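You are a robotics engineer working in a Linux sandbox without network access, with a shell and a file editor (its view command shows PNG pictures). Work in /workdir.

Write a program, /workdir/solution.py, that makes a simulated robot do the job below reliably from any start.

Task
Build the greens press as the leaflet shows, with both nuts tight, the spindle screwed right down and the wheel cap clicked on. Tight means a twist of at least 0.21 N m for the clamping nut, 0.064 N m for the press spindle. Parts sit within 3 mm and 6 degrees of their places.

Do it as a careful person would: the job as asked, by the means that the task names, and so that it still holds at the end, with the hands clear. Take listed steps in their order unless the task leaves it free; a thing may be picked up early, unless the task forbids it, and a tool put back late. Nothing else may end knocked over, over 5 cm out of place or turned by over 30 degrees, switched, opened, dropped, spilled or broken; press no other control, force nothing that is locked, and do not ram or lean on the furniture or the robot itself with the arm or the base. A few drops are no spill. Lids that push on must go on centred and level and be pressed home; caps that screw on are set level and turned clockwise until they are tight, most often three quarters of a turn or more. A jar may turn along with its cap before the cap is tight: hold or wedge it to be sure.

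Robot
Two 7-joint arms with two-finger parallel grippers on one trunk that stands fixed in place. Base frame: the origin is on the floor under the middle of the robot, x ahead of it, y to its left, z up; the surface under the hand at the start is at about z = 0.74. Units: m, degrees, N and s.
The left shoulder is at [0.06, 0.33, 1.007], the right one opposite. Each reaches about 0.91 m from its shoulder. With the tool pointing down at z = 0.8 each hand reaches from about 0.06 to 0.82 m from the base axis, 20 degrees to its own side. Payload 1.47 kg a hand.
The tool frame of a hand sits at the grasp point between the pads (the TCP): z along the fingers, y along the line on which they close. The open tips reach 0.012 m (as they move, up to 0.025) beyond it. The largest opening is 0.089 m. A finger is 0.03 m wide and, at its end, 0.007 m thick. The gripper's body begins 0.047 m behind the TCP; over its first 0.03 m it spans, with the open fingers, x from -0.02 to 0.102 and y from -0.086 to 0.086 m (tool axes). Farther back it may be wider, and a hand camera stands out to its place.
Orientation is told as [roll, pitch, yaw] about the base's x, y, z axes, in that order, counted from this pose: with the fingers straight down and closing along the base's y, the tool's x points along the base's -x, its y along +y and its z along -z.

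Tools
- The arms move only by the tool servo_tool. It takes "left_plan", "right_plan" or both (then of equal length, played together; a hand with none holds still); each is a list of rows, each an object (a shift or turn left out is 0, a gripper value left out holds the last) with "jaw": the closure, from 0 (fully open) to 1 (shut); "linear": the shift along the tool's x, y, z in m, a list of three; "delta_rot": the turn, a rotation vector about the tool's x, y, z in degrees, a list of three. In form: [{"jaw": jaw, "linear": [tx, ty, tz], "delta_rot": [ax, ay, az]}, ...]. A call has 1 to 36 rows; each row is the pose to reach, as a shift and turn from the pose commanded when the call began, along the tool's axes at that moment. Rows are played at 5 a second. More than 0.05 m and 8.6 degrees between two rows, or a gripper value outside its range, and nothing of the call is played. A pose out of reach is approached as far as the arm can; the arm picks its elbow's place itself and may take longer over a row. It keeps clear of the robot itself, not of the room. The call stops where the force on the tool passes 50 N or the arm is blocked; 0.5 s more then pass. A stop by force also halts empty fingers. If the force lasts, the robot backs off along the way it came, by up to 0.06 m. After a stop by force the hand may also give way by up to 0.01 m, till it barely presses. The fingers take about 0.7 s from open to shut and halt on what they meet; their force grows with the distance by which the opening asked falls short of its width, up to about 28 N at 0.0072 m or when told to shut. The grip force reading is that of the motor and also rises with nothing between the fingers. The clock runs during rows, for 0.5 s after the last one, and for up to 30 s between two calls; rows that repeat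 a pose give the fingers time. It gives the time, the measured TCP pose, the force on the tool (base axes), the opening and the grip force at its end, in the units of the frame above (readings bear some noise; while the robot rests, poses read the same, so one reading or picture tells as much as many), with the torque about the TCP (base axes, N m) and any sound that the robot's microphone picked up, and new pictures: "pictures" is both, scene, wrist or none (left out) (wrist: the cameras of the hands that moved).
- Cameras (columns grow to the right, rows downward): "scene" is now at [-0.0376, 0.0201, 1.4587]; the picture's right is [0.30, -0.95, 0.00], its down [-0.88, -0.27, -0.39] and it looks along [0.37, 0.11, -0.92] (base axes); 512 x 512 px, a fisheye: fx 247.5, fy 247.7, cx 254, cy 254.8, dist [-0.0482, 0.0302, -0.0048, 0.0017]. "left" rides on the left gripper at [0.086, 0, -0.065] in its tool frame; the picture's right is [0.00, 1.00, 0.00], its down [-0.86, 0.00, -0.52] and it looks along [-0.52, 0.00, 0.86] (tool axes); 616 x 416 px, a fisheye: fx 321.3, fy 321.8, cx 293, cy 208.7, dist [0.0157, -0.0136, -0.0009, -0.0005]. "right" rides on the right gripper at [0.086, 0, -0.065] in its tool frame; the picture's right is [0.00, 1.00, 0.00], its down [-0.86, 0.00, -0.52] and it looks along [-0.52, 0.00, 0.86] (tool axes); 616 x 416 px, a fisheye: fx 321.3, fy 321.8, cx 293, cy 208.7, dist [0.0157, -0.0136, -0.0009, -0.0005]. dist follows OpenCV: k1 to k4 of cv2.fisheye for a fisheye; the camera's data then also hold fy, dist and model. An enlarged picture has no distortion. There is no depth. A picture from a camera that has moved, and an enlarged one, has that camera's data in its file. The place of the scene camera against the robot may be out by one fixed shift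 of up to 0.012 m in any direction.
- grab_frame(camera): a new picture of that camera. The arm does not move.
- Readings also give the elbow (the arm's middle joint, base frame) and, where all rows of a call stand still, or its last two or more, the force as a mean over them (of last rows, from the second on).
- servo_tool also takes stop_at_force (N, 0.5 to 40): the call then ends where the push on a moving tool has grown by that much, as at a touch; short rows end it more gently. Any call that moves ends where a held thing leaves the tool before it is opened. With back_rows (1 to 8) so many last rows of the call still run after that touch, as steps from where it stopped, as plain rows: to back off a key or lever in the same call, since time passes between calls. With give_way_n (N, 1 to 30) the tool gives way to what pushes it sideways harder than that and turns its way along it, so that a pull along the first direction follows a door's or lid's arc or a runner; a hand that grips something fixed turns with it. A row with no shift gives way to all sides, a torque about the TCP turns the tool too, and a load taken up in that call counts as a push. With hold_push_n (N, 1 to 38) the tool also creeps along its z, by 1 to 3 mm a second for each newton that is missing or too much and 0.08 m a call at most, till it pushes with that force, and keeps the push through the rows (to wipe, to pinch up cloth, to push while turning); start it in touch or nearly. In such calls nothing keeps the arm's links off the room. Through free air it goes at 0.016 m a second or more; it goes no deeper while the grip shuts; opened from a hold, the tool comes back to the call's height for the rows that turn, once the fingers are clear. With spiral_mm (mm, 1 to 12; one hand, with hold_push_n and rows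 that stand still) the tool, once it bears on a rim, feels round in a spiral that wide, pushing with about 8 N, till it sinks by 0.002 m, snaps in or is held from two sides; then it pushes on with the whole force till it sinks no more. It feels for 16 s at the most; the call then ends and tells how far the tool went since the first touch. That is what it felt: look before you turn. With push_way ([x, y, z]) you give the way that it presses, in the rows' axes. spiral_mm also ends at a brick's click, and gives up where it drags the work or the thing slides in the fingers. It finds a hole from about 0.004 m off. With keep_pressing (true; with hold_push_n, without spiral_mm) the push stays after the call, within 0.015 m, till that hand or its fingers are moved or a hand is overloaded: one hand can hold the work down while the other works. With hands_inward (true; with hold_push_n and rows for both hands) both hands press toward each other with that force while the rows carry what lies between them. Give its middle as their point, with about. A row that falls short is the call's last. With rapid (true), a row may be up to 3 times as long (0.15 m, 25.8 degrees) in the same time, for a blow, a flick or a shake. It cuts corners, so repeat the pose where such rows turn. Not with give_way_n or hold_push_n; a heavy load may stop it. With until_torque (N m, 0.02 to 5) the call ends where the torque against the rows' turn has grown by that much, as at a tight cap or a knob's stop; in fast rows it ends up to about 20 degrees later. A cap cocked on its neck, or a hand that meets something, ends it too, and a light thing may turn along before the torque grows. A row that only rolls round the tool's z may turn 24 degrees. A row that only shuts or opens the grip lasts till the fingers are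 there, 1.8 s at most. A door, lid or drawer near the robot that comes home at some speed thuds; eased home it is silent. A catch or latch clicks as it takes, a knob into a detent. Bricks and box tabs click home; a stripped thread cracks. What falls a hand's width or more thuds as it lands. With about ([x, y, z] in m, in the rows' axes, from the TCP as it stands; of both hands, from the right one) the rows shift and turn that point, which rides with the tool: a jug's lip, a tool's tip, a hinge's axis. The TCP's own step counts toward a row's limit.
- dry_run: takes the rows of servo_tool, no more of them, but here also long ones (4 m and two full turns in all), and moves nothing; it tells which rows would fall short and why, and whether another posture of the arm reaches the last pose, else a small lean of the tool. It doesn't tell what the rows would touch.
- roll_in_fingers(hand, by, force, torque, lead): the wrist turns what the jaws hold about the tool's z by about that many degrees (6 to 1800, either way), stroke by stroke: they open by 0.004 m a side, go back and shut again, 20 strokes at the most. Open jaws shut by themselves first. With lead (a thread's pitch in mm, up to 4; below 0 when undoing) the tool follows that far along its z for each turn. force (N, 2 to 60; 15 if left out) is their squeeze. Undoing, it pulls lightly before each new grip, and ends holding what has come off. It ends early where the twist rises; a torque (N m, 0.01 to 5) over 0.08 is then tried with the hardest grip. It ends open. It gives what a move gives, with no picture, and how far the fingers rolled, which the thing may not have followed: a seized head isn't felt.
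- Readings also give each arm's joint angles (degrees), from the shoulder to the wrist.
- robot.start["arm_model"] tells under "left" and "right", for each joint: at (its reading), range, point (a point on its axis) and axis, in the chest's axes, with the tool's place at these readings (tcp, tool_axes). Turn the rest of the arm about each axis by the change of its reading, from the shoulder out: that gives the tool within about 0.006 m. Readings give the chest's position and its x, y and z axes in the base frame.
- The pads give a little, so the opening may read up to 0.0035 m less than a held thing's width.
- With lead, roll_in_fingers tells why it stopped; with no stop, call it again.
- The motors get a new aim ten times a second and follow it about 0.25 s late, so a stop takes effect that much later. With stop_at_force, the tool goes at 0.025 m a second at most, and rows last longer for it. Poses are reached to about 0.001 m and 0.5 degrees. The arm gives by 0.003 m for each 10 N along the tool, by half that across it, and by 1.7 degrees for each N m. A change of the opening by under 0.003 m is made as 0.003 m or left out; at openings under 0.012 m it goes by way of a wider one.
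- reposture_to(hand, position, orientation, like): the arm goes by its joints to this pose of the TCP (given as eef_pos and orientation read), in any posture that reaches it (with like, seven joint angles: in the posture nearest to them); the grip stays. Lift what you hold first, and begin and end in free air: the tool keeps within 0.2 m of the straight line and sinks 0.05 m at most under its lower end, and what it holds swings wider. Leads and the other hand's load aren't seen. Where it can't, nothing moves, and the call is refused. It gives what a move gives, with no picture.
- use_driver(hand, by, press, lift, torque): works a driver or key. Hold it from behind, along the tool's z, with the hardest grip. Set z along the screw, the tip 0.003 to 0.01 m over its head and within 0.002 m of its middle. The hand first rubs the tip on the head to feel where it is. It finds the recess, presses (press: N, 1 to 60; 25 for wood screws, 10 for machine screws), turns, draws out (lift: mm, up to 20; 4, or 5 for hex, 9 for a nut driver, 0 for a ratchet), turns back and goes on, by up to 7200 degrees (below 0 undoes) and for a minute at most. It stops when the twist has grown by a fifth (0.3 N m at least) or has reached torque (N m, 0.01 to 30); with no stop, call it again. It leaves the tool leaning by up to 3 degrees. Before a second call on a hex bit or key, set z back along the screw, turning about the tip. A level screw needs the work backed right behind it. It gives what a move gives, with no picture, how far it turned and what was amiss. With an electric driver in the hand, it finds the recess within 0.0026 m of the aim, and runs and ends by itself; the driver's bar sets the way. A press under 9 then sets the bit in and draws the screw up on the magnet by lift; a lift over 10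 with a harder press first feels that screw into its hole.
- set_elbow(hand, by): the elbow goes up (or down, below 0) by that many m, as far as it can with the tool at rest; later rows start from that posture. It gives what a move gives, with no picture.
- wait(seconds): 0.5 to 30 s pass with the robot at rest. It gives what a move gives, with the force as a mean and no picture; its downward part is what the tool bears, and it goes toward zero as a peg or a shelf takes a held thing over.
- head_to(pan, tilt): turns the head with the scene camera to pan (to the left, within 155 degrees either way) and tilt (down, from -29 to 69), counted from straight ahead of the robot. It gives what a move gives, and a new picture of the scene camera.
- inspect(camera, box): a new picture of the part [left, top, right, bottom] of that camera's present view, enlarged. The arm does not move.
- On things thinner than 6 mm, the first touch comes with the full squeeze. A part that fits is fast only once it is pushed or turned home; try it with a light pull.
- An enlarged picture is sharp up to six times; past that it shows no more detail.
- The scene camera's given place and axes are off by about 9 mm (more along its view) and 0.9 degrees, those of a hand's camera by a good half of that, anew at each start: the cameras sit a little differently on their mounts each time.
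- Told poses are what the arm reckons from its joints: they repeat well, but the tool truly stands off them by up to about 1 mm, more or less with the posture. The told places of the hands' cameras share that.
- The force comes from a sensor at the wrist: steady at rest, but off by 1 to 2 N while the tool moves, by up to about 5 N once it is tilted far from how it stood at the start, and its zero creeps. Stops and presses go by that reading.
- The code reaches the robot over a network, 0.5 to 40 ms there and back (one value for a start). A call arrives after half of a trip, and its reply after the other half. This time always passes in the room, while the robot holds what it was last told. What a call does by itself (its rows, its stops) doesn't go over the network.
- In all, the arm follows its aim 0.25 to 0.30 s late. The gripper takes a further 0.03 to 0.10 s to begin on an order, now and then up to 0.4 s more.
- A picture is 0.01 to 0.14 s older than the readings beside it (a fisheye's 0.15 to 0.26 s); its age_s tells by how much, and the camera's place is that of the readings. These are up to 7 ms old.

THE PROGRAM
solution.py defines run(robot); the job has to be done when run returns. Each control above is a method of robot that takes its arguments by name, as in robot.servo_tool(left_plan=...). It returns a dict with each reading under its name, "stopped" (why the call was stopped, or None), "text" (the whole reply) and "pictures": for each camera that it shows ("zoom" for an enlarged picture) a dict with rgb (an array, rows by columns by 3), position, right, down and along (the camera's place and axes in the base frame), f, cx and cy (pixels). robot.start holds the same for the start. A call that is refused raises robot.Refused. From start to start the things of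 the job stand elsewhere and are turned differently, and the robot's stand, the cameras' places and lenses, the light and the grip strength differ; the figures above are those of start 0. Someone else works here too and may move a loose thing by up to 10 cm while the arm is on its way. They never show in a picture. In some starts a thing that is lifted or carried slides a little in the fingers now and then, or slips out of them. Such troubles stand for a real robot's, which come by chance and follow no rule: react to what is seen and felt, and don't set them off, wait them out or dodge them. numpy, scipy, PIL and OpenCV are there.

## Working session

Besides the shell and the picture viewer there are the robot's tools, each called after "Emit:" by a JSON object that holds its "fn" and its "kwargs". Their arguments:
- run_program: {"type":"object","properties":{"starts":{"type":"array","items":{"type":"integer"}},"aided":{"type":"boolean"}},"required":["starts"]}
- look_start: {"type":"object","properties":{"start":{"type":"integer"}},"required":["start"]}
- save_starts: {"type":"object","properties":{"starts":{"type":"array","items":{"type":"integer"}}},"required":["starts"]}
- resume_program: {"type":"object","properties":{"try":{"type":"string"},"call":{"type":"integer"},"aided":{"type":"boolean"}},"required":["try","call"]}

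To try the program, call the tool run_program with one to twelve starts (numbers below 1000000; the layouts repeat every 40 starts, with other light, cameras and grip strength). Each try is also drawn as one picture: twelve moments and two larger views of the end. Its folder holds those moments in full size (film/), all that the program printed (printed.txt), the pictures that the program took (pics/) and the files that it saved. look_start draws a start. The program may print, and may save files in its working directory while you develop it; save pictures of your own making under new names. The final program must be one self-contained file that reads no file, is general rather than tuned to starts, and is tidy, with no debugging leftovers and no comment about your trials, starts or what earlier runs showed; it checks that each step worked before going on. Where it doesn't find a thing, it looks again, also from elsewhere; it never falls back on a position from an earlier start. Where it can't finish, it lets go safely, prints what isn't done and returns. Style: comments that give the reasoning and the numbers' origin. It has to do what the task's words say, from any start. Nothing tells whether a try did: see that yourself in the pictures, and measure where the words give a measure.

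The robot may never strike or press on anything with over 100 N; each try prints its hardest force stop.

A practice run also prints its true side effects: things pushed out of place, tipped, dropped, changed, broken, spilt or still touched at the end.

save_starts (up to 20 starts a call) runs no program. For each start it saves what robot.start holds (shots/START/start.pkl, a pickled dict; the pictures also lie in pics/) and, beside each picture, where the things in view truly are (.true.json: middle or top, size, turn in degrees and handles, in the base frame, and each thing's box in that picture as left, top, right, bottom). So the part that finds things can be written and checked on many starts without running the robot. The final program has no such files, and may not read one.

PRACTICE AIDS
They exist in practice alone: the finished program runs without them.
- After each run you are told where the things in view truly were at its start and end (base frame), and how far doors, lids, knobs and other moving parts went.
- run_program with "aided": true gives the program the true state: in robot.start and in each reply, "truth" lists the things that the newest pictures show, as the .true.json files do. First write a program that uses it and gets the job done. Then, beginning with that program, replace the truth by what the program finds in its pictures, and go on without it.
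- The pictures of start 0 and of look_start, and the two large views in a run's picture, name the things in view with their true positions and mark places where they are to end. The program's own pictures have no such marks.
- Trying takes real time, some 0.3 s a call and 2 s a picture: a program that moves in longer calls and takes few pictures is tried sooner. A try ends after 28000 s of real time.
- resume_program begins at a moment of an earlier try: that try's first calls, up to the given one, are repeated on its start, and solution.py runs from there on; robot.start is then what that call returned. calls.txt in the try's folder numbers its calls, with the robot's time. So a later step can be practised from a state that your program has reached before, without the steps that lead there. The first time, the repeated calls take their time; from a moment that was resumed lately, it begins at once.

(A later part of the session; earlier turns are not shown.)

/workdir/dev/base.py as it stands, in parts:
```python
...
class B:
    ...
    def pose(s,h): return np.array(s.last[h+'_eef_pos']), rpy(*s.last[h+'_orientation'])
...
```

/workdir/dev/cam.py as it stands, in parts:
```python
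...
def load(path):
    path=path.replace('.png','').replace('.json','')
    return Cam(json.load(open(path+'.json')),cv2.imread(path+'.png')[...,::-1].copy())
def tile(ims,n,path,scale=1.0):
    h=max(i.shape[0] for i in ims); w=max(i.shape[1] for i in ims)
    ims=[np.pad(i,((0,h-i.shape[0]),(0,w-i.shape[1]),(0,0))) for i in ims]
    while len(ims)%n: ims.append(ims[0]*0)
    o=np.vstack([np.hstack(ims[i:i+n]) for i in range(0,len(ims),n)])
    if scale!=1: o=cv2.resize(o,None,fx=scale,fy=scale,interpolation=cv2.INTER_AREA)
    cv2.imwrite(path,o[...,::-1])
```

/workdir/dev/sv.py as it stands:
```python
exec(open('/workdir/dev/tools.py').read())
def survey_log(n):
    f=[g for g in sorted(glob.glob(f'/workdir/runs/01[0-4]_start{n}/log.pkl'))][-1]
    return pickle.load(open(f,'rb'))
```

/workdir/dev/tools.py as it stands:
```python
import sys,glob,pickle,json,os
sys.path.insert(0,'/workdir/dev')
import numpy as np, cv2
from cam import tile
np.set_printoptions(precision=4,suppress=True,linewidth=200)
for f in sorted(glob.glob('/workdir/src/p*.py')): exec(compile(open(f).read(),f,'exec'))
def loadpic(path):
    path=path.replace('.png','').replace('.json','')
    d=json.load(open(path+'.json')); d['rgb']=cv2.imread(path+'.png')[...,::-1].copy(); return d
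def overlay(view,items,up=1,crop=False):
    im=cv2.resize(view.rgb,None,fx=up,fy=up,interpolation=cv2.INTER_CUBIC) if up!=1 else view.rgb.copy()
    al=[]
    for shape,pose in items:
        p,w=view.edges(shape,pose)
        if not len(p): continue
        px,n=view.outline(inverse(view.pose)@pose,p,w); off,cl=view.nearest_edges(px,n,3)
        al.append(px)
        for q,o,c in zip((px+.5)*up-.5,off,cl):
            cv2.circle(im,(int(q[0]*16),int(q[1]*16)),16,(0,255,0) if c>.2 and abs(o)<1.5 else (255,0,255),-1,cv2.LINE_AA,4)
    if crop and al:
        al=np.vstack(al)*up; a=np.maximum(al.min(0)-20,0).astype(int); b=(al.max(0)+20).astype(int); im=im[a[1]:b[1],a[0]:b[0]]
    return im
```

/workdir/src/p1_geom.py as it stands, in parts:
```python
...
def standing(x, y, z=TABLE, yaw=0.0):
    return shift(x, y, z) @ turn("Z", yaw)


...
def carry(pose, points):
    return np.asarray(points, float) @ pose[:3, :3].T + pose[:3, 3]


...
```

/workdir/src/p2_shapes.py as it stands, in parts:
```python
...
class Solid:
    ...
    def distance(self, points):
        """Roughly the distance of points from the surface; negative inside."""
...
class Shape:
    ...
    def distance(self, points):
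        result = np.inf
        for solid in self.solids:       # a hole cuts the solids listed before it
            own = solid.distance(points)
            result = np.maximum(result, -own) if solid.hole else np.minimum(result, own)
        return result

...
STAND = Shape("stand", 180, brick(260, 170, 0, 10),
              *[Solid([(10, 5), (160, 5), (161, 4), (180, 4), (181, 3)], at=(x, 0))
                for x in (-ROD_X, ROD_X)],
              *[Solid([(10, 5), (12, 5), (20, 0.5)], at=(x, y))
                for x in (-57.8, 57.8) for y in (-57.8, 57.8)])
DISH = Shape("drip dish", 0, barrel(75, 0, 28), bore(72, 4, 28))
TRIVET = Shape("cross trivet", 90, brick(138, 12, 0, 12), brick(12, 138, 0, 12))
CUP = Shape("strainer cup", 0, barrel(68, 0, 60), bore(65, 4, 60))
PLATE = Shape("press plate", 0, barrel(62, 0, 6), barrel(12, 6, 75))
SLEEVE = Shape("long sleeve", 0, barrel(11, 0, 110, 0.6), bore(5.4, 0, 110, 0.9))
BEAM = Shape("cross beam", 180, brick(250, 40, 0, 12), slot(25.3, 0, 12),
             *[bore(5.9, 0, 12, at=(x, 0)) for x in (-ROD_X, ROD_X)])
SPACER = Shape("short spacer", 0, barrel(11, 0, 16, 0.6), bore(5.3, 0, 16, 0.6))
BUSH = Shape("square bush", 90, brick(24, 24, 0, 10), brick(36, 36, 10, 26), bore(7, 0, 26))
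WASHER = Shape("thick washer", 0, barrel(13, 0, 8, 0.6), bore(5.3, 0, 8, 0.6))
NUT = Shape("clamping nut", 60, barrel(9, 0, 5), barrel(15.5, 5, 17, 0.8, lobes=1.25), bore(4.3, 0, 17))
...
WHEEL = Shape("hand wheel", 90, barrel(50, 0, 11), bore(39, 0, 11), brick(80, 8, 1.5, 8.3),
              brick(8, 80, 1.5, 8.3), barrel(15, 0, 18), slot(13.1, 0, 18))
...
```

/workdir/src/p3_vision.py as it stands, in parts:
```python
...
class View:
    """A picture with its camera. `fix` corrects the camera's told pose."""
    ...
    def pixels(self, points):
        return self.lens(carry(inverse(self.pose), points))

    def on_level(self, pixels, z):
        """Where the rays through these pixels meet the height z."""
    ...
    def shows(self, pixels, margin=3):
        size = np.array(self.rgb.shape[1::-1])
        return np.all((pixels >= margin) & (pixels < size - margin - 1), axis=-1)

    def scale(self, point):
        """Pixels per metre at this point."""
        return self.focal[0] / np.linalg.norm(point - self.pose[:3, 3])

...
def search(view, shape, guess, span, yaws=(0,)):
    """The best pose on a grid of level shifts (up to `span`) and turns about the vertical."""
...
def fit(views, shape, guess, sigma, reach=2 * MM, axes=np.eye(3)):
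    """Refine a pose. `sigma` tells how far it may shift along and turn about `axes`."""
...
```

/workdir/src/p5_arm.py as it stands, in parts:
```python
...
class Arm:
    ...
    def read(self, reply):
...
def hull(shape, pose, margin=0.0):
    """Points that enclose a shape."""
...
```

Emit:
{"fn": "run_program", "kwargs": {"starts": [40,41,42,43,44,45,46,47,48,49]}}

```text
start 40: the program ran to its end; ended at 27 s after 16 calls; force stops 0; side effects: none; picture: runs/011_start40/film.png
truly, at the start (base frame, m): press stand middle [0.522, 0.129, 0.83], turned -89.0 degrees; drip dish middle [0.534, 0.387, 0.754], turned -93.0 degrees; cross trivet middle [0.377, 0.611, 0.746], turned -143.0 degrees; strainer cup middle [0.351, 0.409, 0.77], turned 3.0 degrees; press plate middle [0.535, -0.085, 0.777], turned -90.0 degrees; long sleeve middle [0.671, 0.544, 0.803], turned -100.0 degrees; cross beam middle [0.301, 0.194, 0.746], turned -87.0 degrees; short spacer middle [0.509, -0.302, 0.748], turned -29.0 degrees; thick washer middle [0.322, -0.235, 0.744], turned 175.0 degrees; long sleeve middle [0.662, 0.488, 0.803], turned -100.0 degrees; cross beam middle [0.385, 0.185, 0.746], turned -89.0 degrees; short spacer middle [0.403, -0.224, 0.748], turned -129.0 degrees; thick washer middle [0.344, -0.302, 0.744], turned 20.0 degrees; square bush middle [0.272, 0.026, 0.753], turned 69.0 degrees; hand wheel middle [0.394, -0.107, 0.749], turned 25.0 degrees; clamping nut middle [0.495, -0.234, 0.748], turned -36.0 degrees
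truly, at the end (base frame, m): press stand middle [0.522, 0.129, 0.83], turned -89.0 degrees; drip dish middle [0.534, 0.387, 0.754], turned -93.0 degrees; cross trivet middle [0.377, 0.611, 0.746], turned -143.0 degrees; strainer cup middle [0.351, 0.409, 0.77], turned 3.0 degrees; press plate middle [0.535, -0.085, 0.777], turned -90.0 degrees; long sleeve middle [0.671, 0.544, 0.803], turned -100.0 degrees; cross beam middle [0.301, 0.194, 0.746], turned -87.0 degrees; short spacer middle [0.509, -0.302, 0.748], turned -29.0 degrees; thick washer middle [0.322, -0.235, 0.744], turned 175.0 degrees; long sleeve middle [0.662, 0.488, 0.803], turned -100.0 degrees; cross beam middle [0.385, 0.185, 0.746], turned -89.0 degrees; short spacer middle [0.403, -0.224, 0.748], turned -129.0 degrees; thick washer middle [0.344, -0.302, 0.744], turned 20.0 degrees; square bush middle [0.272, 0.026, 0.753], turned 69.0 degrees; hand wheel middle [0.394, -0.107, 0.749], turned 25.0 degrees; clamping nut middle [0.495, -0.234, 0.748], turned -36.0 degrees

start 41: the program ran to its end; ended at 27 s after 16 calls; force stops 0; side effects: none; picture: runs/011_start41/film.png
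truly, at the start (base frame, m): press stand middle [0.653, 0.232, 0.83], turned -87.0 degrees; drip dish middle [0.696, 0.483, 0.754], turned -83.0 degrees; cross trivet middle [0.605, 0.669, 0.746], turned -49.0 degrees; strainer cup middle [0.498, 0.51, 0.77], turned -102.0 degrees; press plate middle [0.7, 0.014, 0.777], turned -88.0 degrees; long sleeve middle [0.79, 0.695, 0.803], turned -112.0 degrees; cross beam middle [0.44, 0.253, 0.746], turned -88.0 degrees; short spacer middle [0.499, -0.122, 0.748], turned -102.0 degrees; thick washer middle [0.697, -0.106, 0.744], turned 54.0 degrees; long sleeve middle [0.768, 0.643, 0.803], turned -112.0 degrees; cross beam middle [0.52, 0.24, 0.746], turned -90.0 degrees; short spacer middle [0.52, -0.066, 0.748], turned -85.0 degrees; thick washer middle [0.443, -0.066, 0.744], turned -174.0 degrees; square bush middle [0.82, -0.066, 0.753], turned 27.0 degrees; hand wheel middle [0.559, 0.029, 0.749], turned -85.0 degrees; clamping nut middle [0.571, -0.063, 0.748], turned -27.0 degrees
truly, at the end (base frame, m): press stand middle [0.653, 0.232, 0.83], turned -87.0 degrees; drip dish middle [0.696, 0.483, 0.754], turned -83.0 degrees; cross trivet middle [0.605, 0.669, 0.746], turned -49.0 degrees; strainer cup middle [0.498, 0.51, 0.77], turned -102.0 degrees; press plate middle [0.7, 0.014, 0.777], turned -88.0 degrees; long sleeve middle [0.79, 0.695, 0.803], turned -112.0 degrees; cross beam middle [0.44, 0.253, 0.746], turned -88.0 degrees; short spacer middle [0.499, -0.122, 0.748], turned -102.0 degrees; thick washer middle [0.697, -0.106, 0.744], turned 54.0 degrees; long sleeve middle [0.768, 0.643, 0.803], turned -112.0 degrees; cross beam middle [0.52, 0.24, 0.746], turned -90.0 degrees; short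 spacer middle [0.52, -0.066, 0.748], turned -85.0 degrees; thick washer middle [0.443, -0.066, 0.744], turned -174.0 degrees; square bush middle [0.82, -0.066, 0.753], turned 27.0 degrees; hand wheel middle [0.559, 0.029, 0.749], turned -85.0 degrees; clamping nut middle [0.571, -0.063, 0.748], turned -27.0 degrees

start 42: the program ran to its end; ended at 26 s after 16 calls; force stops 0; side effects: none; picture: runs/011_start42/film.png
truly, at the start (base frame, m): press stand middle [0.625, 0.146, 0.83], turned -91.0 degrees; drip dish middle [0.662, 0.408, 0.754], turned -89.0 degrees; cross trivet middle [0.552, 0.617, 0.746], turned -94.0 degrees; strainer cup middle [0.428, 0.391, 0.77], turned -80.0 degrees; press plate middle [0.673, -0.07, 0.777], turned 85.0 degrees; long sleeve middle [0.719, 0.591, 0.803], turned -61.0 degrees; cross beam middle [0.374, 0.152, 0.746], turned -91.0 degrees; short spacer middle [0.466, -0.233, 0.748], turned 82.0 degrees; thick washer middle [0.805, -0.097, 0.744], turned 50.0 degrees; long sleeve middle [0.747, 0.542, 0.803], turned -61.0 degrees; cross beam middle [0.454, 0.161, 0.746], turned 80.0 degrees; short spacer middle [0.337, -0.251, 0.748], turned 135.0 degrees; thick washer middle [0.384, -0.262, 0.744], turned 106.0 degrees; square bush middle [0.468, -0.297, 0.753], turned 166.0 degrees; hand wheel middle [0.423, -0.048, 0.749], turned -87.0 degrees; clamping nut middle [0.474, -0.182, 0.748], turned 88.0 degrees
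truly, at the end (base frame, m): press stand middle [0.625, 0.146, 0.83], turned -91.0 degrees; drip dish middle [0.662, 0.408, 0.754], turned -89.0 degrees; cross trivet middle [0.552, 0.617, 0.746], turned -94.0 degrees; strainer cup middle [0.428, 0.391, 0.77], turned -80.0 degrees; press plate middle [0.673, -0.07, 0.777], turned 85.0 degrees; long sleeve middle [0.719, 0.591, 0.803], turned -61.0 degrees; cross beam middle [0.374, 0.152, 0.746], turned -91.0 degrees; short spacer middle [0.466, -0.233, 0.748], turned 82.0 degrees; thick washer middle [0.805, -0.097, 0.744], turned 50.0 degrees; long sleeve middle [0.747, 0.542, 0.803], turned -61.0 degrees; cross beam middle [0.454, 0.161, 0.746], turned 80.0 degrees; short spacer middle [0.337, -0.251, 0.748], turned 135.0 degrees; thick washer middle [0.384, -0.262, 0.744], turned 106.0 degrees; square bush middle [0.468, -0.297, 0.753], turned 166.0 degrees; hand wheel middle [0.423, -0.048, 0.749], turned -87.0 degrees; clamping nut middle [0.474, -0.182, 0.748], turned 88.0 degrees

start 43: the program ran to its end; ended at 26 s after 16 calls; force stops 0; side effects: none; picture: runs/011_start43/film.png
truly, at the start (base frame, m): press stand middle [0.568, 0.138, 0.83], turned -83.0 degrees; drip dish middle [0.57, 0.394, 0.754], turned -90.0 degrees; cross trivet middle [0.521, 0.569, 0.746], turned -60.0 degrees; strainer cup middle [0.398, 0.402, 0.77], turned -82.0 degrees; press plate middle [0.611, -0.09, 0.777], turned -86.0 degrees; long sleeve middle [0.706, 0.481, 0.803], turned -90.0 degrees; cross beam middle [0.33, 0.166, 0.746], turned -86.0 degrees; short spacer middle [0.531, -0.193, 0.748], turned 110.0 degrees; thick washer middle [0.354, -0.297, 0.744], turned -95.0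 degrees; long sleeve middle [0.706, 0.425, 0.803], turned -90.0 degrees; cross beam middle [0.425, 0.155, 0.746], turned -93.0 degrees; short spacer middle [0.355, -0.225, 0.748], turned -169.0 degrees; thick washer middle [0.412, -0.21, 0.744], turned -125.0 degrees; square bush middle [0.733, -0.137, 0.753], turned 16.0 degrees; hand wheel middle [0.439, -0.091, 0.749], turned -130.0 degrees; clamping nut middle [0.482, -0.214, 0.748], turned -95.0 degrees
truly, at the end (base frame, m): press stand middle [0.568, 0.138, 0.83], turned -83.0 degrees; drip dish middle [0.57, 0.394, 0.754], turned -90.0 degrees; cross trivet middle [0.521, 0.569, 0.746], turned -60.0 degrees; strainer cup middle [0.398, 0.402, 0.77], turned -82.0 degrees; press plate middle [0.611, -0.09, 0.777], turned -86.0 degrees; long sleeve middle [0.706, 0.481, 0.803], turned -90.0 degrees; cross beam middle [0.33, 0.166, 0.746], turned -86.0 degrees; short spacer middle [0.531, -0.193, 0.748], turned 110.0 degrees; thick washer middle [0.354, -0.297, 0.744], turned -95.0 degrees; long sleeve middle [0.706, 0.425, 0.803], turned -90.0 degrees; cross beam middle [0.425, 0.155, 0.746], turned -93.0 degrees; short spacer middle [0.355, -0.225, 0.748], turned -169.0 degrees; thick washer middle [0.412, -0.21, 0.744], turned -125.0 degrees; square bush middle [0.733, -0.137, 0.753], turned 16.0 degrees; hand wheel middle [0.439, -0.091, 0.749], turned -130.0 degrees; clamping nut middle [0.482, -0.214, 0.748], turned -95.0 degrees

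start 44: the program ran to its end; ended at 26 s after 16 calls; force stops 0; side effects: none; picture: runs/011_start44/film.png
truly, at the start (base frame, m): press stand middle [0.56, 0.189, 0.83], turned -90.0 degrees; drip dish middle [0.601, 0.442, 0.754], turned -98.0 degrees; cross trivet middle [0.502, 0.681, 0.746], turned 97.0 degrees; strainer cup middle [0.41, 0.478, 0.77], turned -80.0 degrees; press plate middle [0.585, -0.035, 0.777], turned -90.0 degrees; long sleeve middle [0.666, 0.65, 0.803], turned -94.0 degrees; cross beam middle [0.341, 0.173, 0.746], turned -95.0 degrees; short spacer middle [0.491, -0.262, 0.748], turned -18.0 degrees; thick washer middle [0.378, -0.217, 0.744], turned -89.0 degrees; long sleeve middle [0.662, 0.594, 0.803], turned -94.0 degrees; cross beam middle [0.424, 0.215, 0.746], turned -93.0 degrees; short spacer middle [0.352, -0.081, 0.748], turned -117.0 degrees; thick washer middle [0.443, -0.124, 0.744], turned -93.0 degrees; square bush middle [0.685, -0.099, 0.753], turned 81.0 degrees; hand wheel middle [0.437, -0.024, 0.749], turned -92.0 degrees; clamping nut middle [0.483, -0.178, 0.748], turned -12.0 degrees
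truly, at the end (base frame, m): press stand middle [0.56, 0.189, 0.83], turned -90.0 degrees; drip dish middle [0.601, 0.442, 0.754], turned -98.0 degrees; cross trivet middle [0.502, 0.681, 0.746], turned 97.0 degrees; strainer cup middle [0.41, 0.478, 0.77], turned -80.0 degrees; press plate middle [0.585, -0.035, 0.777], turned -90.0 degrees; long sleeve middle [0.666, 0.65, 0.803], turned -94.0 degrees; cross beam middle [0.341, 0.173, 0.746], turned -95.0 degrees; short spacer middle [0.491, -0.262, 0.748], turned -18.0 degrees; thick washer middle [0.378, -0.217, 0.744], turned -89.0 degrees; long sleeve middle [0.662, 0.594, 0.803], turned -94.0 degrees; cross beam middle [0.424, 0.215, 0.746], turned -93.0 degrees; short spacer middle [0.352, -0.081, 0.748], turned -117.0 degrees; thick washer middle [0.443, -0.124, 0.744], turned -93.0 degrees; square bush middle [0.685, -0.099, 0.753], turned 81.0 degrees; hand wheel middle [0.437, -0.024, 0.749], turned -92.0 degrees; clamping nut middle [0.483, -0.178, 0.748], turned -12.0 degrees

start 45: the program ran to its end; ended at 26 s after 16 calls; force stops 0; side effects: none; picture: runs/011_start45/film.png
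truly, at the start (base frame, m): press stand middle [0.627, 0.242, 0.83], turned -91.0 degrees; drip dish middle [0.632, 0.483, 0.754], turned -89.0 degrees; cross trivet middle [0.504, 0.69, 0.746], turned 104.0 degrees; strainer cup middle [0.454, 0.464, 0.77], turned -87.0 degrees; press plate middle [0.635, 0.015, 0.777], turned -90.0 degrees; long sleeve middle [0.707, 0.68, 0.803], turned -85.0 degrees; cross beam middle [0.391, 0.223, 0.746], turned -97.0 degrees; short spacer middle [0.745, -0.133, 0.748], turned 160.0 degrees; thick washer middle [0.373, -0.057, 0.744], turned 18.0 degrees; long sleeve middle [0.712, 0.624, 0.803], turned -85.0 degrees; cross beam middle [0.481, 0.22, 0.746], turned -98.0 degrees; short spacer middle [0.352, 0.066, 0.748], turned 121.0 degrees; thick washer middle [0.391, -0.184, 0.744], turned 42.0 degrees; square bush middle [0.446, -0.148, 0.753], turned 4.0 degrees; hand wheel middle [0.507, -0.016, 0.749], turned 91.0 degrees; clamping nut middle [0.599, -0.101, 0.748], turned 38.0 degrees
truly, at the end (base frame, m): press stand middle [0.627, 0.242, 0.83], turned -91.0 degrees; drip dish middle [0.632, 0.483, 0.754], turned -89.0 degrees; cross trivet middle [0.504, 0.69, 0.746], turned 104.0 degrees; strainer cup middle [0.454, 0.464, 0.77], turned -87.0 degrees; press plate middle [0.635, 0.015, 0.777], turned -90.0 degrees; long sleeve middle [0.707, 0.68, 0.803], turned -85.0 degrees; cross beam middle [0.391, 0.223, 0.746], turned -97.0 degrees; short spacer middle [0.745, -0.133, 0.748], turned 160.0 degrees; thick washer middle [0.373, -0.057, 0.744], turned 18.0 degrees; long sleeve middle [0.712, 0.624, 0.803], turned -85.0 degrees; cross beam middle [0.481, 0.22, 0.746], turned -98.0 degrees; short spacer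 middle [0.352, 0.066, 0.748], turned 121.0 degrees; thick washer middle [0.391, -0.184, 0.744], turned 42.0 degrees; square bush middle [0.446, -0.148, 0.753], turned 4.0 degrees; hand wheel middle [0.507, -0.016, 0.749], turned 91.0 degrees; clamping nut middle [0.599, -0.101, 0.748], turned 38.0 degrees

start 46: the program ran to its end; ended at 27 s after 16 calls; force stops 0; side effects: none; picture: runs/011_start46/film.png
truly, at the start (base frame, m): press stand middle [0.682, 0.154, 0.83], turned -91.0 degrees; drip dish middle [0.682, 0.382, 0.754], turned -91.0 degrees; cross trivet middle [0.624, 0.605, 0.746], turned 138.0 degrees; strainer cup middle [0.483, 0.39, 0.77], turned -92.0 degrees; press plate middle [0.699, -0.075, 0.777], turned -89.0 degrees; long sleeve middle [0.831, 0.548, 0.803], turned -81.0 degrees; cross beam middle [0.434, 0.162, 0.746], turned -91.0 degrees; short spacer middle [0.63, -0.285, 0.748], turned 53.0 degrees; thick washer middle [0.49, -0.206, 0.744], turned -123.0 degrees; long sleeve middle [0.84, 0.493, 0.803], turned -81.0 degrees; cross beam middle [0.553, 0.17, 0.746], turned -92.0 degrees; short spacer middle [0.434, -0.296, 0.748], turned -59.0 degrees; thick washer middle [0.427, -0.227, 0.744], turned 102.0 degrees; square bush middle [0.805, -0.297, 0.753], turned 21.0 degrees; hand wheel middle [0.553, -0.101, 0.749], turned -94.0 degrees; clamping nut middle [0.566, -0.204, 0.748], turned 94.0 degrees
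truly, at the end (base frame, m): press stand middle [0.682, 0.154, 0.83], turned -91.0 degrees; drip dish middle [0.682, 0.382, 0.754], turned -91.0 degrees; cross trivet middle [0.624, 0.605, 0.746], turned 138.0 degrees; strainer cup middle [0.483, 0.39, 0.77], turned -92.0 degrees; press plate middle [0.699, -0.075, 0.777], turned -89.0 degrees; long sleeve middle [0.831, 0.548, 0.803], turned -81.0 degrees; cross beam middle [0.434, 0.162, 0.746], turned -91.0 degrees; short spacer middle [0.63, -0.285, 0.748], turned 53.0 degrees; thick washer middle [0.49, -0.206, 0.744], turned -123.0 degrees; long sleeve middle [0.84, 0.493, 0.803], turned -81.0 degrees; cross beam middle [0.553, 0.17, 0.746], turned -92.0 degrees; short spacer middle [0.434, -0.296, 0.748], turned -59.0 degrees; thick washer middle [0.427, -0.227, 0.744], turned 102.0 degrees; square bush middle [0.805, -0.297, 0.753], turned 21.0 degrees; hand wheel middle [0.553, -0.101, 0.749], turned -94.0 degrees; clamping nut middle [0.566, -0.204, 0.748], turned 94.0 degrees

start 47: the program ran to its end; ended at 26 s after 16 calls; force stops 0; side effects: none; picture: runs/011_start47/film.png
truly, at the start (base frame, m): press stand middle [0.678, 0.089, 0.83], turned -95.0 degrees; drip dish middle [0.691, 0.325, 0.754], turned -93.0 degrees; cross trivet middle [0.58, 0.538, 0.746], turned 66.0 degrees; strainer cup middle [0.511, 0.333, 0.77], turned -92.0 degrees; press plate middle [0.705, -0.136, 0.777], turned -85.0 degrees; long sleeve middle [0.785, 0.517, 0.803], turned -65.0 degrees; cross beam middle [0.447, 0.12, 0.746], turned -86.0 degrees; short spacer middle [0.479, -0.257, 0.748], turned -101.0 degrees; thick washer middle [0.717, -0.249, 0.744], turned 88.0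 degrees; long sleeve middle [0.808, 0.466, 0.803], turned -65.0 degrees; cross beam middle [0.53, 0.108, 0.746], turned -92.0 degrees; short spacer middle [0.892, -0.162, 0.748], turned -172.0 degrees; thick washer middle [0.662, -0.284, 0.744], turned 180.0 degrees; square bush middle [0.52, -0.209, 0.753], turned -177.0 degrees; hand wheel middle [0.555, -0.117, 0.749], turned -85.0 degrees; clamping nut middle [0.616, -0.246, 0.748], turned 89.0 degrees
truly, at the end (base frame, m): press stand middle [0.678, 0.089, 0.83], turned -95.0 degrees; drip dish middle [0.691, 0.325, 0.754], turned -93.0 degrees; cross trivet middle [0.58, 0.538, 0.746], turned 66.0 degrees; strainer cup middle [0.511, 0.333, 0.77], turned -92.0 degrees; press plate middle [0.705, -0.136, 0.777], turned -85.0 degrees; long sleeve middle [0.785, 0.517, 0.803], turned -65.0 degrees; cross beam middle [0.447, 0.12, 0.746], turned -86.0 degrees; short spacer middle [0.479, -0.257, 0.748], turned -101.0 degrees; thick washer middle [0.717, -0.249, 0.744], turned 88.0 degrees; long sleeve middle [0.808, 0.466, 0.803], turned -65.0 degrees; cross beam middle [0.53, 0.108, 0.746], turned -92.0 degrees; short spacer middle [0.892, -0.162, 0.748], turned -172.0 degrees; thick washer middle [0.662, -0.284, 0.744], turned 180.0 degrees; square bush middle [0.52, -0.209, 0.753], turned -177.0 degrees; hand wheel middle [0.555, -0.117, 0.749], turned -85.0 degrees; clamping nut middle [0.616, -0.246, 0.748], turned 89.0 degrees

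start 48: the program ran to its end; ended at 26 s after 16 calls; force stops 0; side effects: none; picture: runs/011_start48/film.png
truly, at the start (base frame, m): press stand middle [0.595, 0.257, 0.83], turned -89.0 degrees; drip dish middle [0.63, 0.48, 0.754], turned -90.0 degrees; cross trivet middle [0.453, 0.698, 0.746], turned -22.0 degrees; strainer cup middle [0.462, 0.498, 0.77], turned -81.0 degrees; press plate middle [0.625, 0.018, 0.777], turned -89.0 degrees; long sleeve middle [0.687, 0.662, 0.803], turned -72.0 degrees; cross beam middle [0.408, 0.249, 0.746], turned -87.0 degrees; short spacer middle [0.354, 0.178, 0.748], turned -176.0 degrees; thick washer middle [0.396, -0.148, 0.744], turned -128.0 degrees; long sleeve middle [0.705, 0.609, 0.803], turned -72.0 degrees; cross beam middle [0.47, 0.24, 0.746], turned -90.0 degrees; short spacer middle [0.456, -0.126, 0.748], turned 156.0 degrees; thick washer middle [0.407, -0.209, 0.744], turned 26.0 degrees; square bush middle [0.474, -0.21, 0.753], turned -101.0 degrees; hand wheel middle [0.488, 0.037, 0.749], turned -89.0 degrees; clamping nut middle [0.441, -0.073, 0.748], turned 171.0 degrees
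truly, at the end (base frame, m): press stand middle [0.595, 0.257, 0.83], turned -89.0 degrees; drip dish middle [0.63, 0.48, 0.754], turned -90.0 degrees; cross trivet middle [0.453, 0.698, 0.746], turned -22.0 degrees; strainer cup middle [0.462, 0.498, 0.77], turned -81.0 degrees; press plate middle [0.625, 0.018, 0.777], turned -89.0 degrees; long sleeve middle [0.687, 0.662, 0.803], turned -72.0 degrees; cross beam middle [0.408, 0.249, 0.746], turned -87.0 degrees; short spacer middle [0.354, 0.178, 0.748], turned -176.0 degrees; thick washer middle [0.396, -0.148, 0.744], turned -128.0 degrees; long sleeve middle [0.705, 0.609, 0.803], turned -72.0 degrees; cross beam middle [0.47, 0.24, 0.746], turned -90.0 degrees; short spacer middle [0.456, -0.126, 0.748], turned 156.0 degrees; thick washer middle [0.407, -0.209, 0.744], turned 26.0 degrees; square bush middle [0.474, -0.21, 0.753], turned -101.0 degrees; hand wheel middle [0.488, 0.037, 0.749], turned -89.0 degrees; clamping nut middle [0.441, -0.073, 0.748], turned 171.0 degrees

start 49: the program ran to its end; ended at 27 s after 16 calls; force stops 0; side effects: none; picture: runs/011_start49/film.png
truly, at the start (base frame, m): press stand middle [0.61, 0.193, 0.83], turned -94.0 degrees; drip dish middle [0.633, 0.431, 0.754], turned -93.0 degrees; cross trivet middle [0.562, 0.671, 0.746], turned -28.0 degrees; strainer cup middle [0.418, 0.441, 0.77], turned -93.0 degrees; press plate middle [0.656, -0.043, 0.777], turned -88.0 degrees; long sleeve middle [0.805, 0.511, 0.803], turned -112.0 degrees; cross beam middle [0.382, 0.217, 0.746], turned -96.0 degrees; short spacer middle [0.613, -0.273, 0.748], turned 30.0 degrees; thick washer middle [0.403, -0.121, 0.744], turned 154.0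 degrees; long sleeve middle [0.784, 0.459, 0.803], turned -112.0 degrees; cross beam middle [0.46, 0.173, 0.746], turned -89.0 degrees; short spacer middle [0.845, -0.19, 0.748], turned -37.0 degrees; thick washer middle [0.393, -0.261, 0.744], turned -70.0 degrees; square bush middle [0.37, 0.03, 0.753], turned -5.0 degrees; hand wheel middle [0.512, -0.039, 0.749], turned -86.0 degrees; clamping nut middle [0.507, -0.153, 0.748], turned -115.0 degrees
truly, at the end (base frame, m): press stand middle [0.61, 0.193, 0.83], turned -94.0 degrees; drip dish middle [0.633, 0.431, 0.754], turned -93.0 degrees; cross trivet middle [0.562, 0.671, 0.746], turned -28.0 degrees; strainer cup middle [0.418, 0.441, 0.77], turned -93.0 degrees; press plate middle [0.656, -0.043, 0.777], turned -88.0 degrees; long sleeve middle [0.805, 0.511, 0.803], turned -112.0 degrees; cross beam middle [0.382, 0.217, 0.746], turned -96.0 degrees; short spacer middle [0.613, -0.273, 0.748], turned 30.0 degrees; thick washer middle [0.403, -0.121, 0.744], turned 154.0 degrees; long sleeve middle [0.784, 0.459, 0.803], turned -112.0 degrees; cross beam middle [0.46, 0.173, 0.746], turned -89.0 degrees; short spacer middle [0.845, -0.19, 0.748], turned -37.0 degrees; thick washer middle [0.393, -0.261, 0.744], turned -70.0 degrees; square bush middle [0.37, 0.03, 0.753], turned -5.0 degrees; hand wheel middle [0.512, -0.039, 0.749], turned -86.0 degrees; clamping nut middle [0.507, -0.153, 0.748], turned -115.0 degrees
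```

```bash
cd /workdir && cat >> dev/sv.py <<'E'
NAMES={'press stand':STAND,'drip dish':DISH,'cross trivet':TRIVET,'strainer cup':CUP,'press plate':PLATE,'long sleeve':SLEEVE,'cross beam':BEAM,'short spacer':SPACER,'thick washer':WASHER,'square bush':BUSH,'hand wheel':WHEEL,'clamping nut':NUT}
def truth(n):
    out={}
    for f in glob.glob(f'/workdir/shots/{n%40}/pics/*.true.json'):
        d=json.load(open(f)); d=d if isinstance(d,list) else d.get('things',d)
        for t in d:
            if t['name'] in NAMES:
                out[(t['name'],round(t['centre'][0],2),round(t['centre'][1],2))]=(NAMES[t['name']],standing(*t['centre'][:2],t['foot_top_z'][0],t['yaw']+(30 if 'nut' in t['name'] else 0)))
    return list(out.values())
E
cat > /tmp/t.py <<'E'
exec(open('/workdir/dev/sv.py').read())
from collections import defaultdict
S=defaultdict(list); ims=[]
def feat(rgb):
    t=np.log(rgb.astype(np.float32)+12); return np.stack([t[...,0]-t[...,2],t[...,1]-(t[...,0]+t[...,2])/2,t.mean(-1)],-1)
for n in list(range(40,50))+[51]:
    T=truth(n); log=survey_log(n); ims.append(log[1]['pic']['rgb'])
    for l in log:
        v=View(l['pic']); F=feat(cv2.GaussianBlur(v.rgb,(0,0),.7))
        blue=F[:260][F[:260,:,0]<-.25]; ref=np.median(blue,0); S['table'].append(np.r_[ref,np.percentile(blue-ref,[3,97],axis=0).T.ravel()]); 
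        for sh,p in T:
            px=v.pixels(hull(sh,p))
            if not(v.shows(px).all() and px[:,1].max()<270) or v.scale(p[:3,3])<600: continue
            q=search(v,sh,p,.01); q,s=fit([v],sh,q,[.004,.004,0,0,0,0])
            g=np.random.uniform(-1,1,(4000,3))*(sh.radius,sh.radius,sh.height/2)+(0,0,sh.height/2); g=g[sh.distance(g)<-.001][:200]
            px=v.pixels(carry(q,g)).round().astype(int); ok=v.shows(px); f=F[px[ok,1],px[ok,0]]-ref
            S[sh.name].append(np.r_[np.median(f,0),np.percentile(f,[15,85],axis=0).T.ravel(),s])
for k,a in S.items():
    a=np.array(a); print('%-14s'%k,len(a),'min',a[:,:3].min(0).round(2),'max',a[:,:3].max(0).round(2),'spread',np.median(a[:,3:],0).round(2))
tile(ims,4,'/tmp/a.png',.75)
E
python3 /tmp/t.py
```

```text
table          66 min [-0.44 -0.02  4.61] max [-0.28  0.03  5.19] spread [-0.03  0.06 -0.01  0.01 -0.5   0.15]
press plate    12 min [ 0.36 -0.01  0.1 ] max [0.4  0.   0.51] spread [ 0.36  0.38 -0.01 -0.    0.25  0.49  0.81]
short spacer   24 min [ 0.31 -0.02  0.06] max [0.38 0.   0.52] spread [ 0.33  0.37 -0.01 -0.    0.25  0.49  0.83]
hand wheel     21 min [ 0.8  -0.53 -0.61] max [ 1.13 -0.3  -0.17] spread [ 0.94  1.1  -0.49 -0.4  -0.6  -0.38  0.94]
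clamping nut   16 min [ 0.89 -0.55 -0.59] max [ 1.19 -0.35 -0.2 ] spread [ 0.98  1.12 -0.5  -0.44 -0.55 -0.46  0.92]
drip dish      11 min [ 0.36 -0.    0.2 ] max [0.38 0.   0.48] spread [ 0.33  0.38 -0.01  0.   -0.03  0.56  0.71]
long sleeve    28 min [ 0.21 -0.03 -1.24] max [ 0.33 -0.01 -0.63] spread [ 0.24  0.36 -0.03 -0.01 -1.15 -0.72  0.91]
stand          1 min [ 0.35 -0.02 -0.1 ] max [ 0.35 -0.02 -0.1 ] spread [ 0.33  0.36 -0.02 -0.01 -0.18  0.21  0.79]
cross beam     24 min [ 0.07  0.22 -0.58] max [ 0.19  0.39 -0.09] spread [ 0.1   0.17  0.25  0.36 -0.43 -0.24  0.84]
thick washer   27 min [ 0.71  0.18 -0.55] max [1.41 0.31 0.25] spread [ 1.12  1.42  0.2   0.31 -0.24 -0.13  0.81]
square bush    15 min [ 0.59  0.09 -0.66] max [1.47 0.32 0.49] spread [ 1.14  1.5   0.21  0.33 -0.54 -0.3   0.8 ]
cross trivet   10 min [ 0.25 -0.02 -0.67] max [ 0.28 -0.01 -0.48] spread [ 0.22  0.29 -0.02 -0.01 -0.72 -0.55  0.87]
strainer cup   13 min [ 0.31 -0.02 -0.45] max [ 0.34 -0.01  0.02] spread [ 0.04  0.34 -0.02 -0.   -0.64  0.14  0.58]
```

View /tmp/a.png

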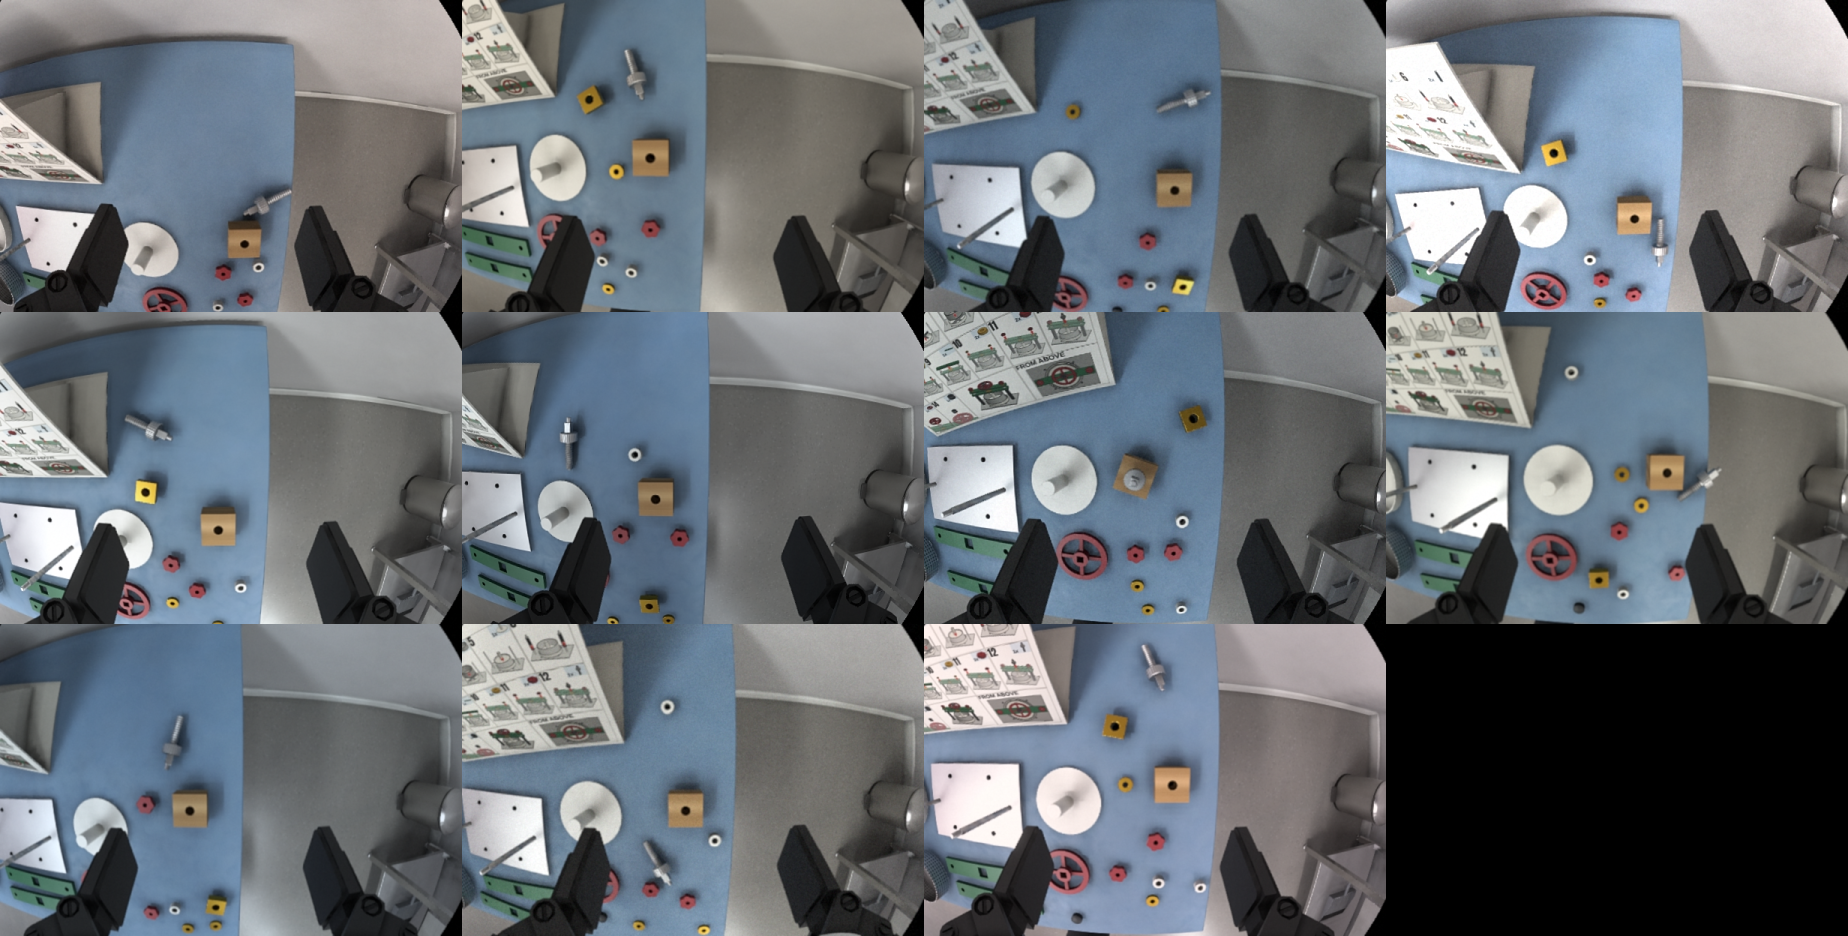

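```bash
cd /workdir && cat > /tmp/t.py <<'E'
exec(open('/workdir/dev/sv.py').read())
tile([survey_log(n)[k]['pic']['rgb'] for n in (40,43) for k in (3,4,1)],3,'/tmp/a.png')
E
python3 /tmp/t.py
```

```text
(no output)
```

View /tmp/a.png

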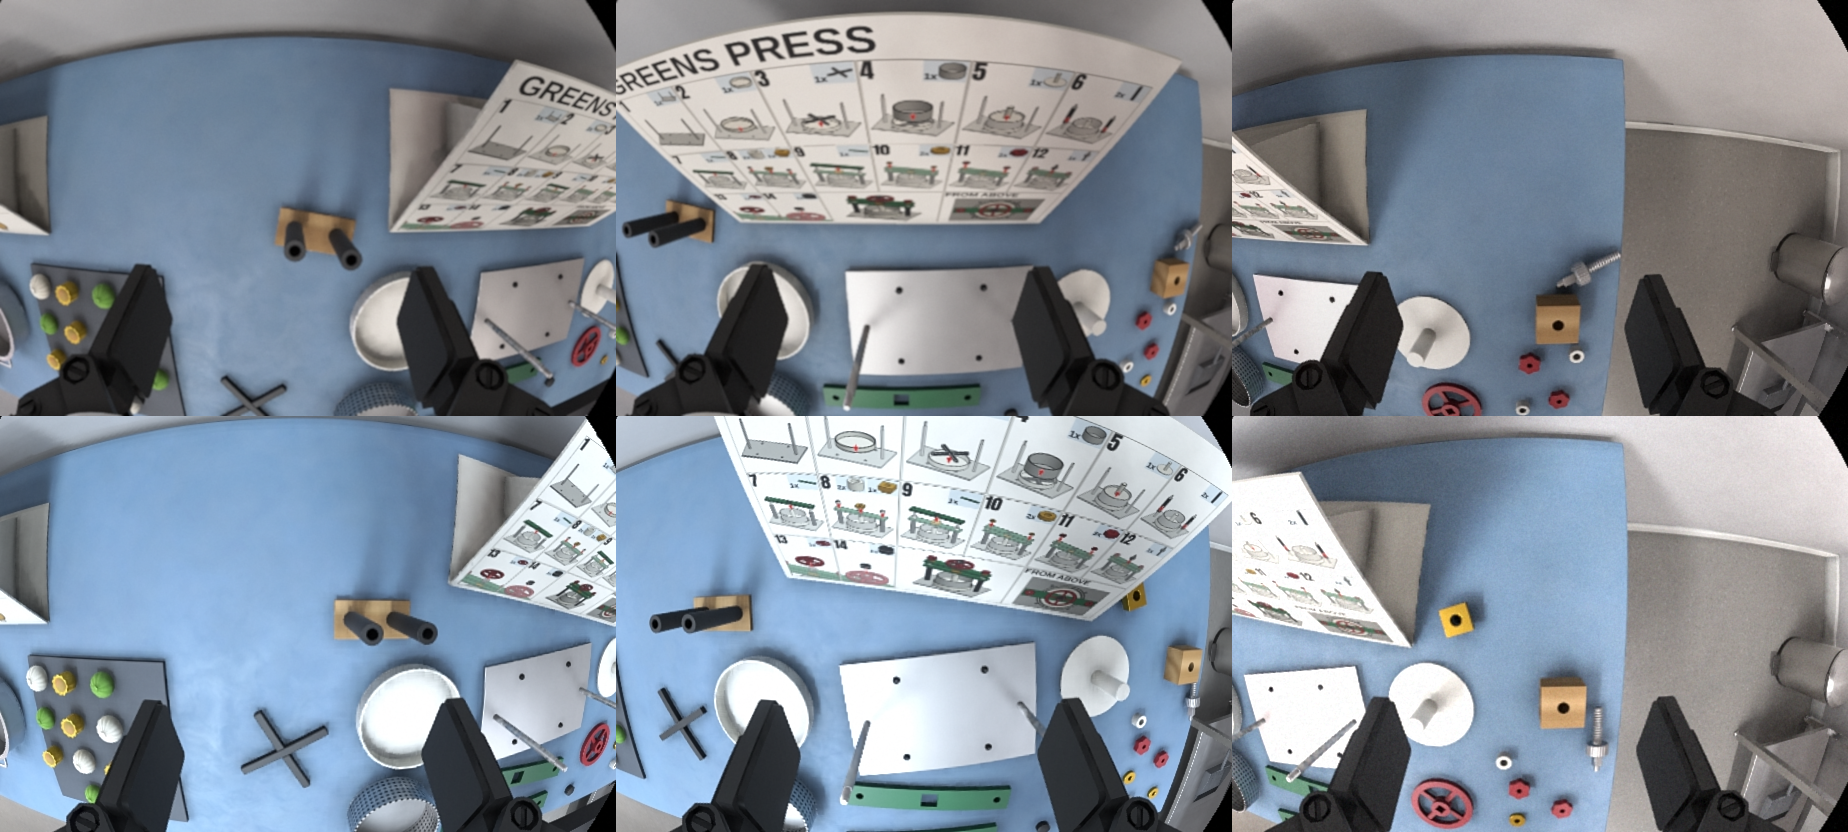

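```bash
cd /workdir && cat > /tmp/t.py <<'E'
exec(open('/workdir/dev/sv.py').read())
V=[View(survey_log(40)[k]['pic']) for k in (3,4,1)]; W=[View(survey_log(43)[k]['pic']) for k in (3,4,1)]
def ray(v,uv):
    o=v.pose[:3,3]; d=v.on_level(uv,.7)-o; return o,d/np.linalg.norm(d)
a=V[1].on_level((743-616,223),.743); b=V[1].on_level((1040-616,224),.743); print(a,b,np.linalg.norm(a-b))
a0=V[0].on_level((391,231),.743); c=V[0].on_level((389,88),.743); print(a0,c)
for z in (.95,.97,.99,1.01):
    print(z,V[0].on_level((515,60),z),V[1].on_level((1181-616,62),z))
a=W[1].on_level((787-616,577-416),.743); b=W[1].on_level((1092-616,620-416),.743); print(a,b,np.linalg.norm(a-b))
b0=W[2].on_level((1411-1232,646-416),.743); print(b0,W[2].on_level((1429-1232,504-416),.743))
for z in (.95,.97,.99,1.01):
    print(z,W[2].on_level((1300-1232,472-416),z))
E
python3 /tmp/t.py
```

```text
[0.669  0.4175 0.743 ] [0.6687 0.0004 0.743 ] 0.41715569169997285
[0.6698 0.4177 0.743 ] [0.8612 0.4222 0.743 ]
0.95 [0.8433 0.3763 0.95  ] [ 0.8458 -0.0584  0.95  ]
0.97 [0.8344 0.3932 0.97  ] [ 0.8357 -0.0352  0.97  ]
0.99 [0.8256 0.4102 0.99  ] [ 0.8256 -0.012   0.99  ]
1.01 [0.8167 0.4271 1.01  ] [0.8155 0.0112 1.01  ]
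[0.7545 0.3425 0.743 ] [ 0.6977 -0.0859  0.743 ] 0.43214364949393175
[ 0.6929 -0.0647  0.743 ] [ 0.8835 -0.0924  0.743 ]
0.95 [ 0.8693 -0.0419  0.95  ]
0.97 [ 0.8599 -0.0592  0.97  ]
0.99 [ 0.8505 -0.0765  0.99  ]
1.01 [ 0.8411 -0.0939  1.01  ]
```

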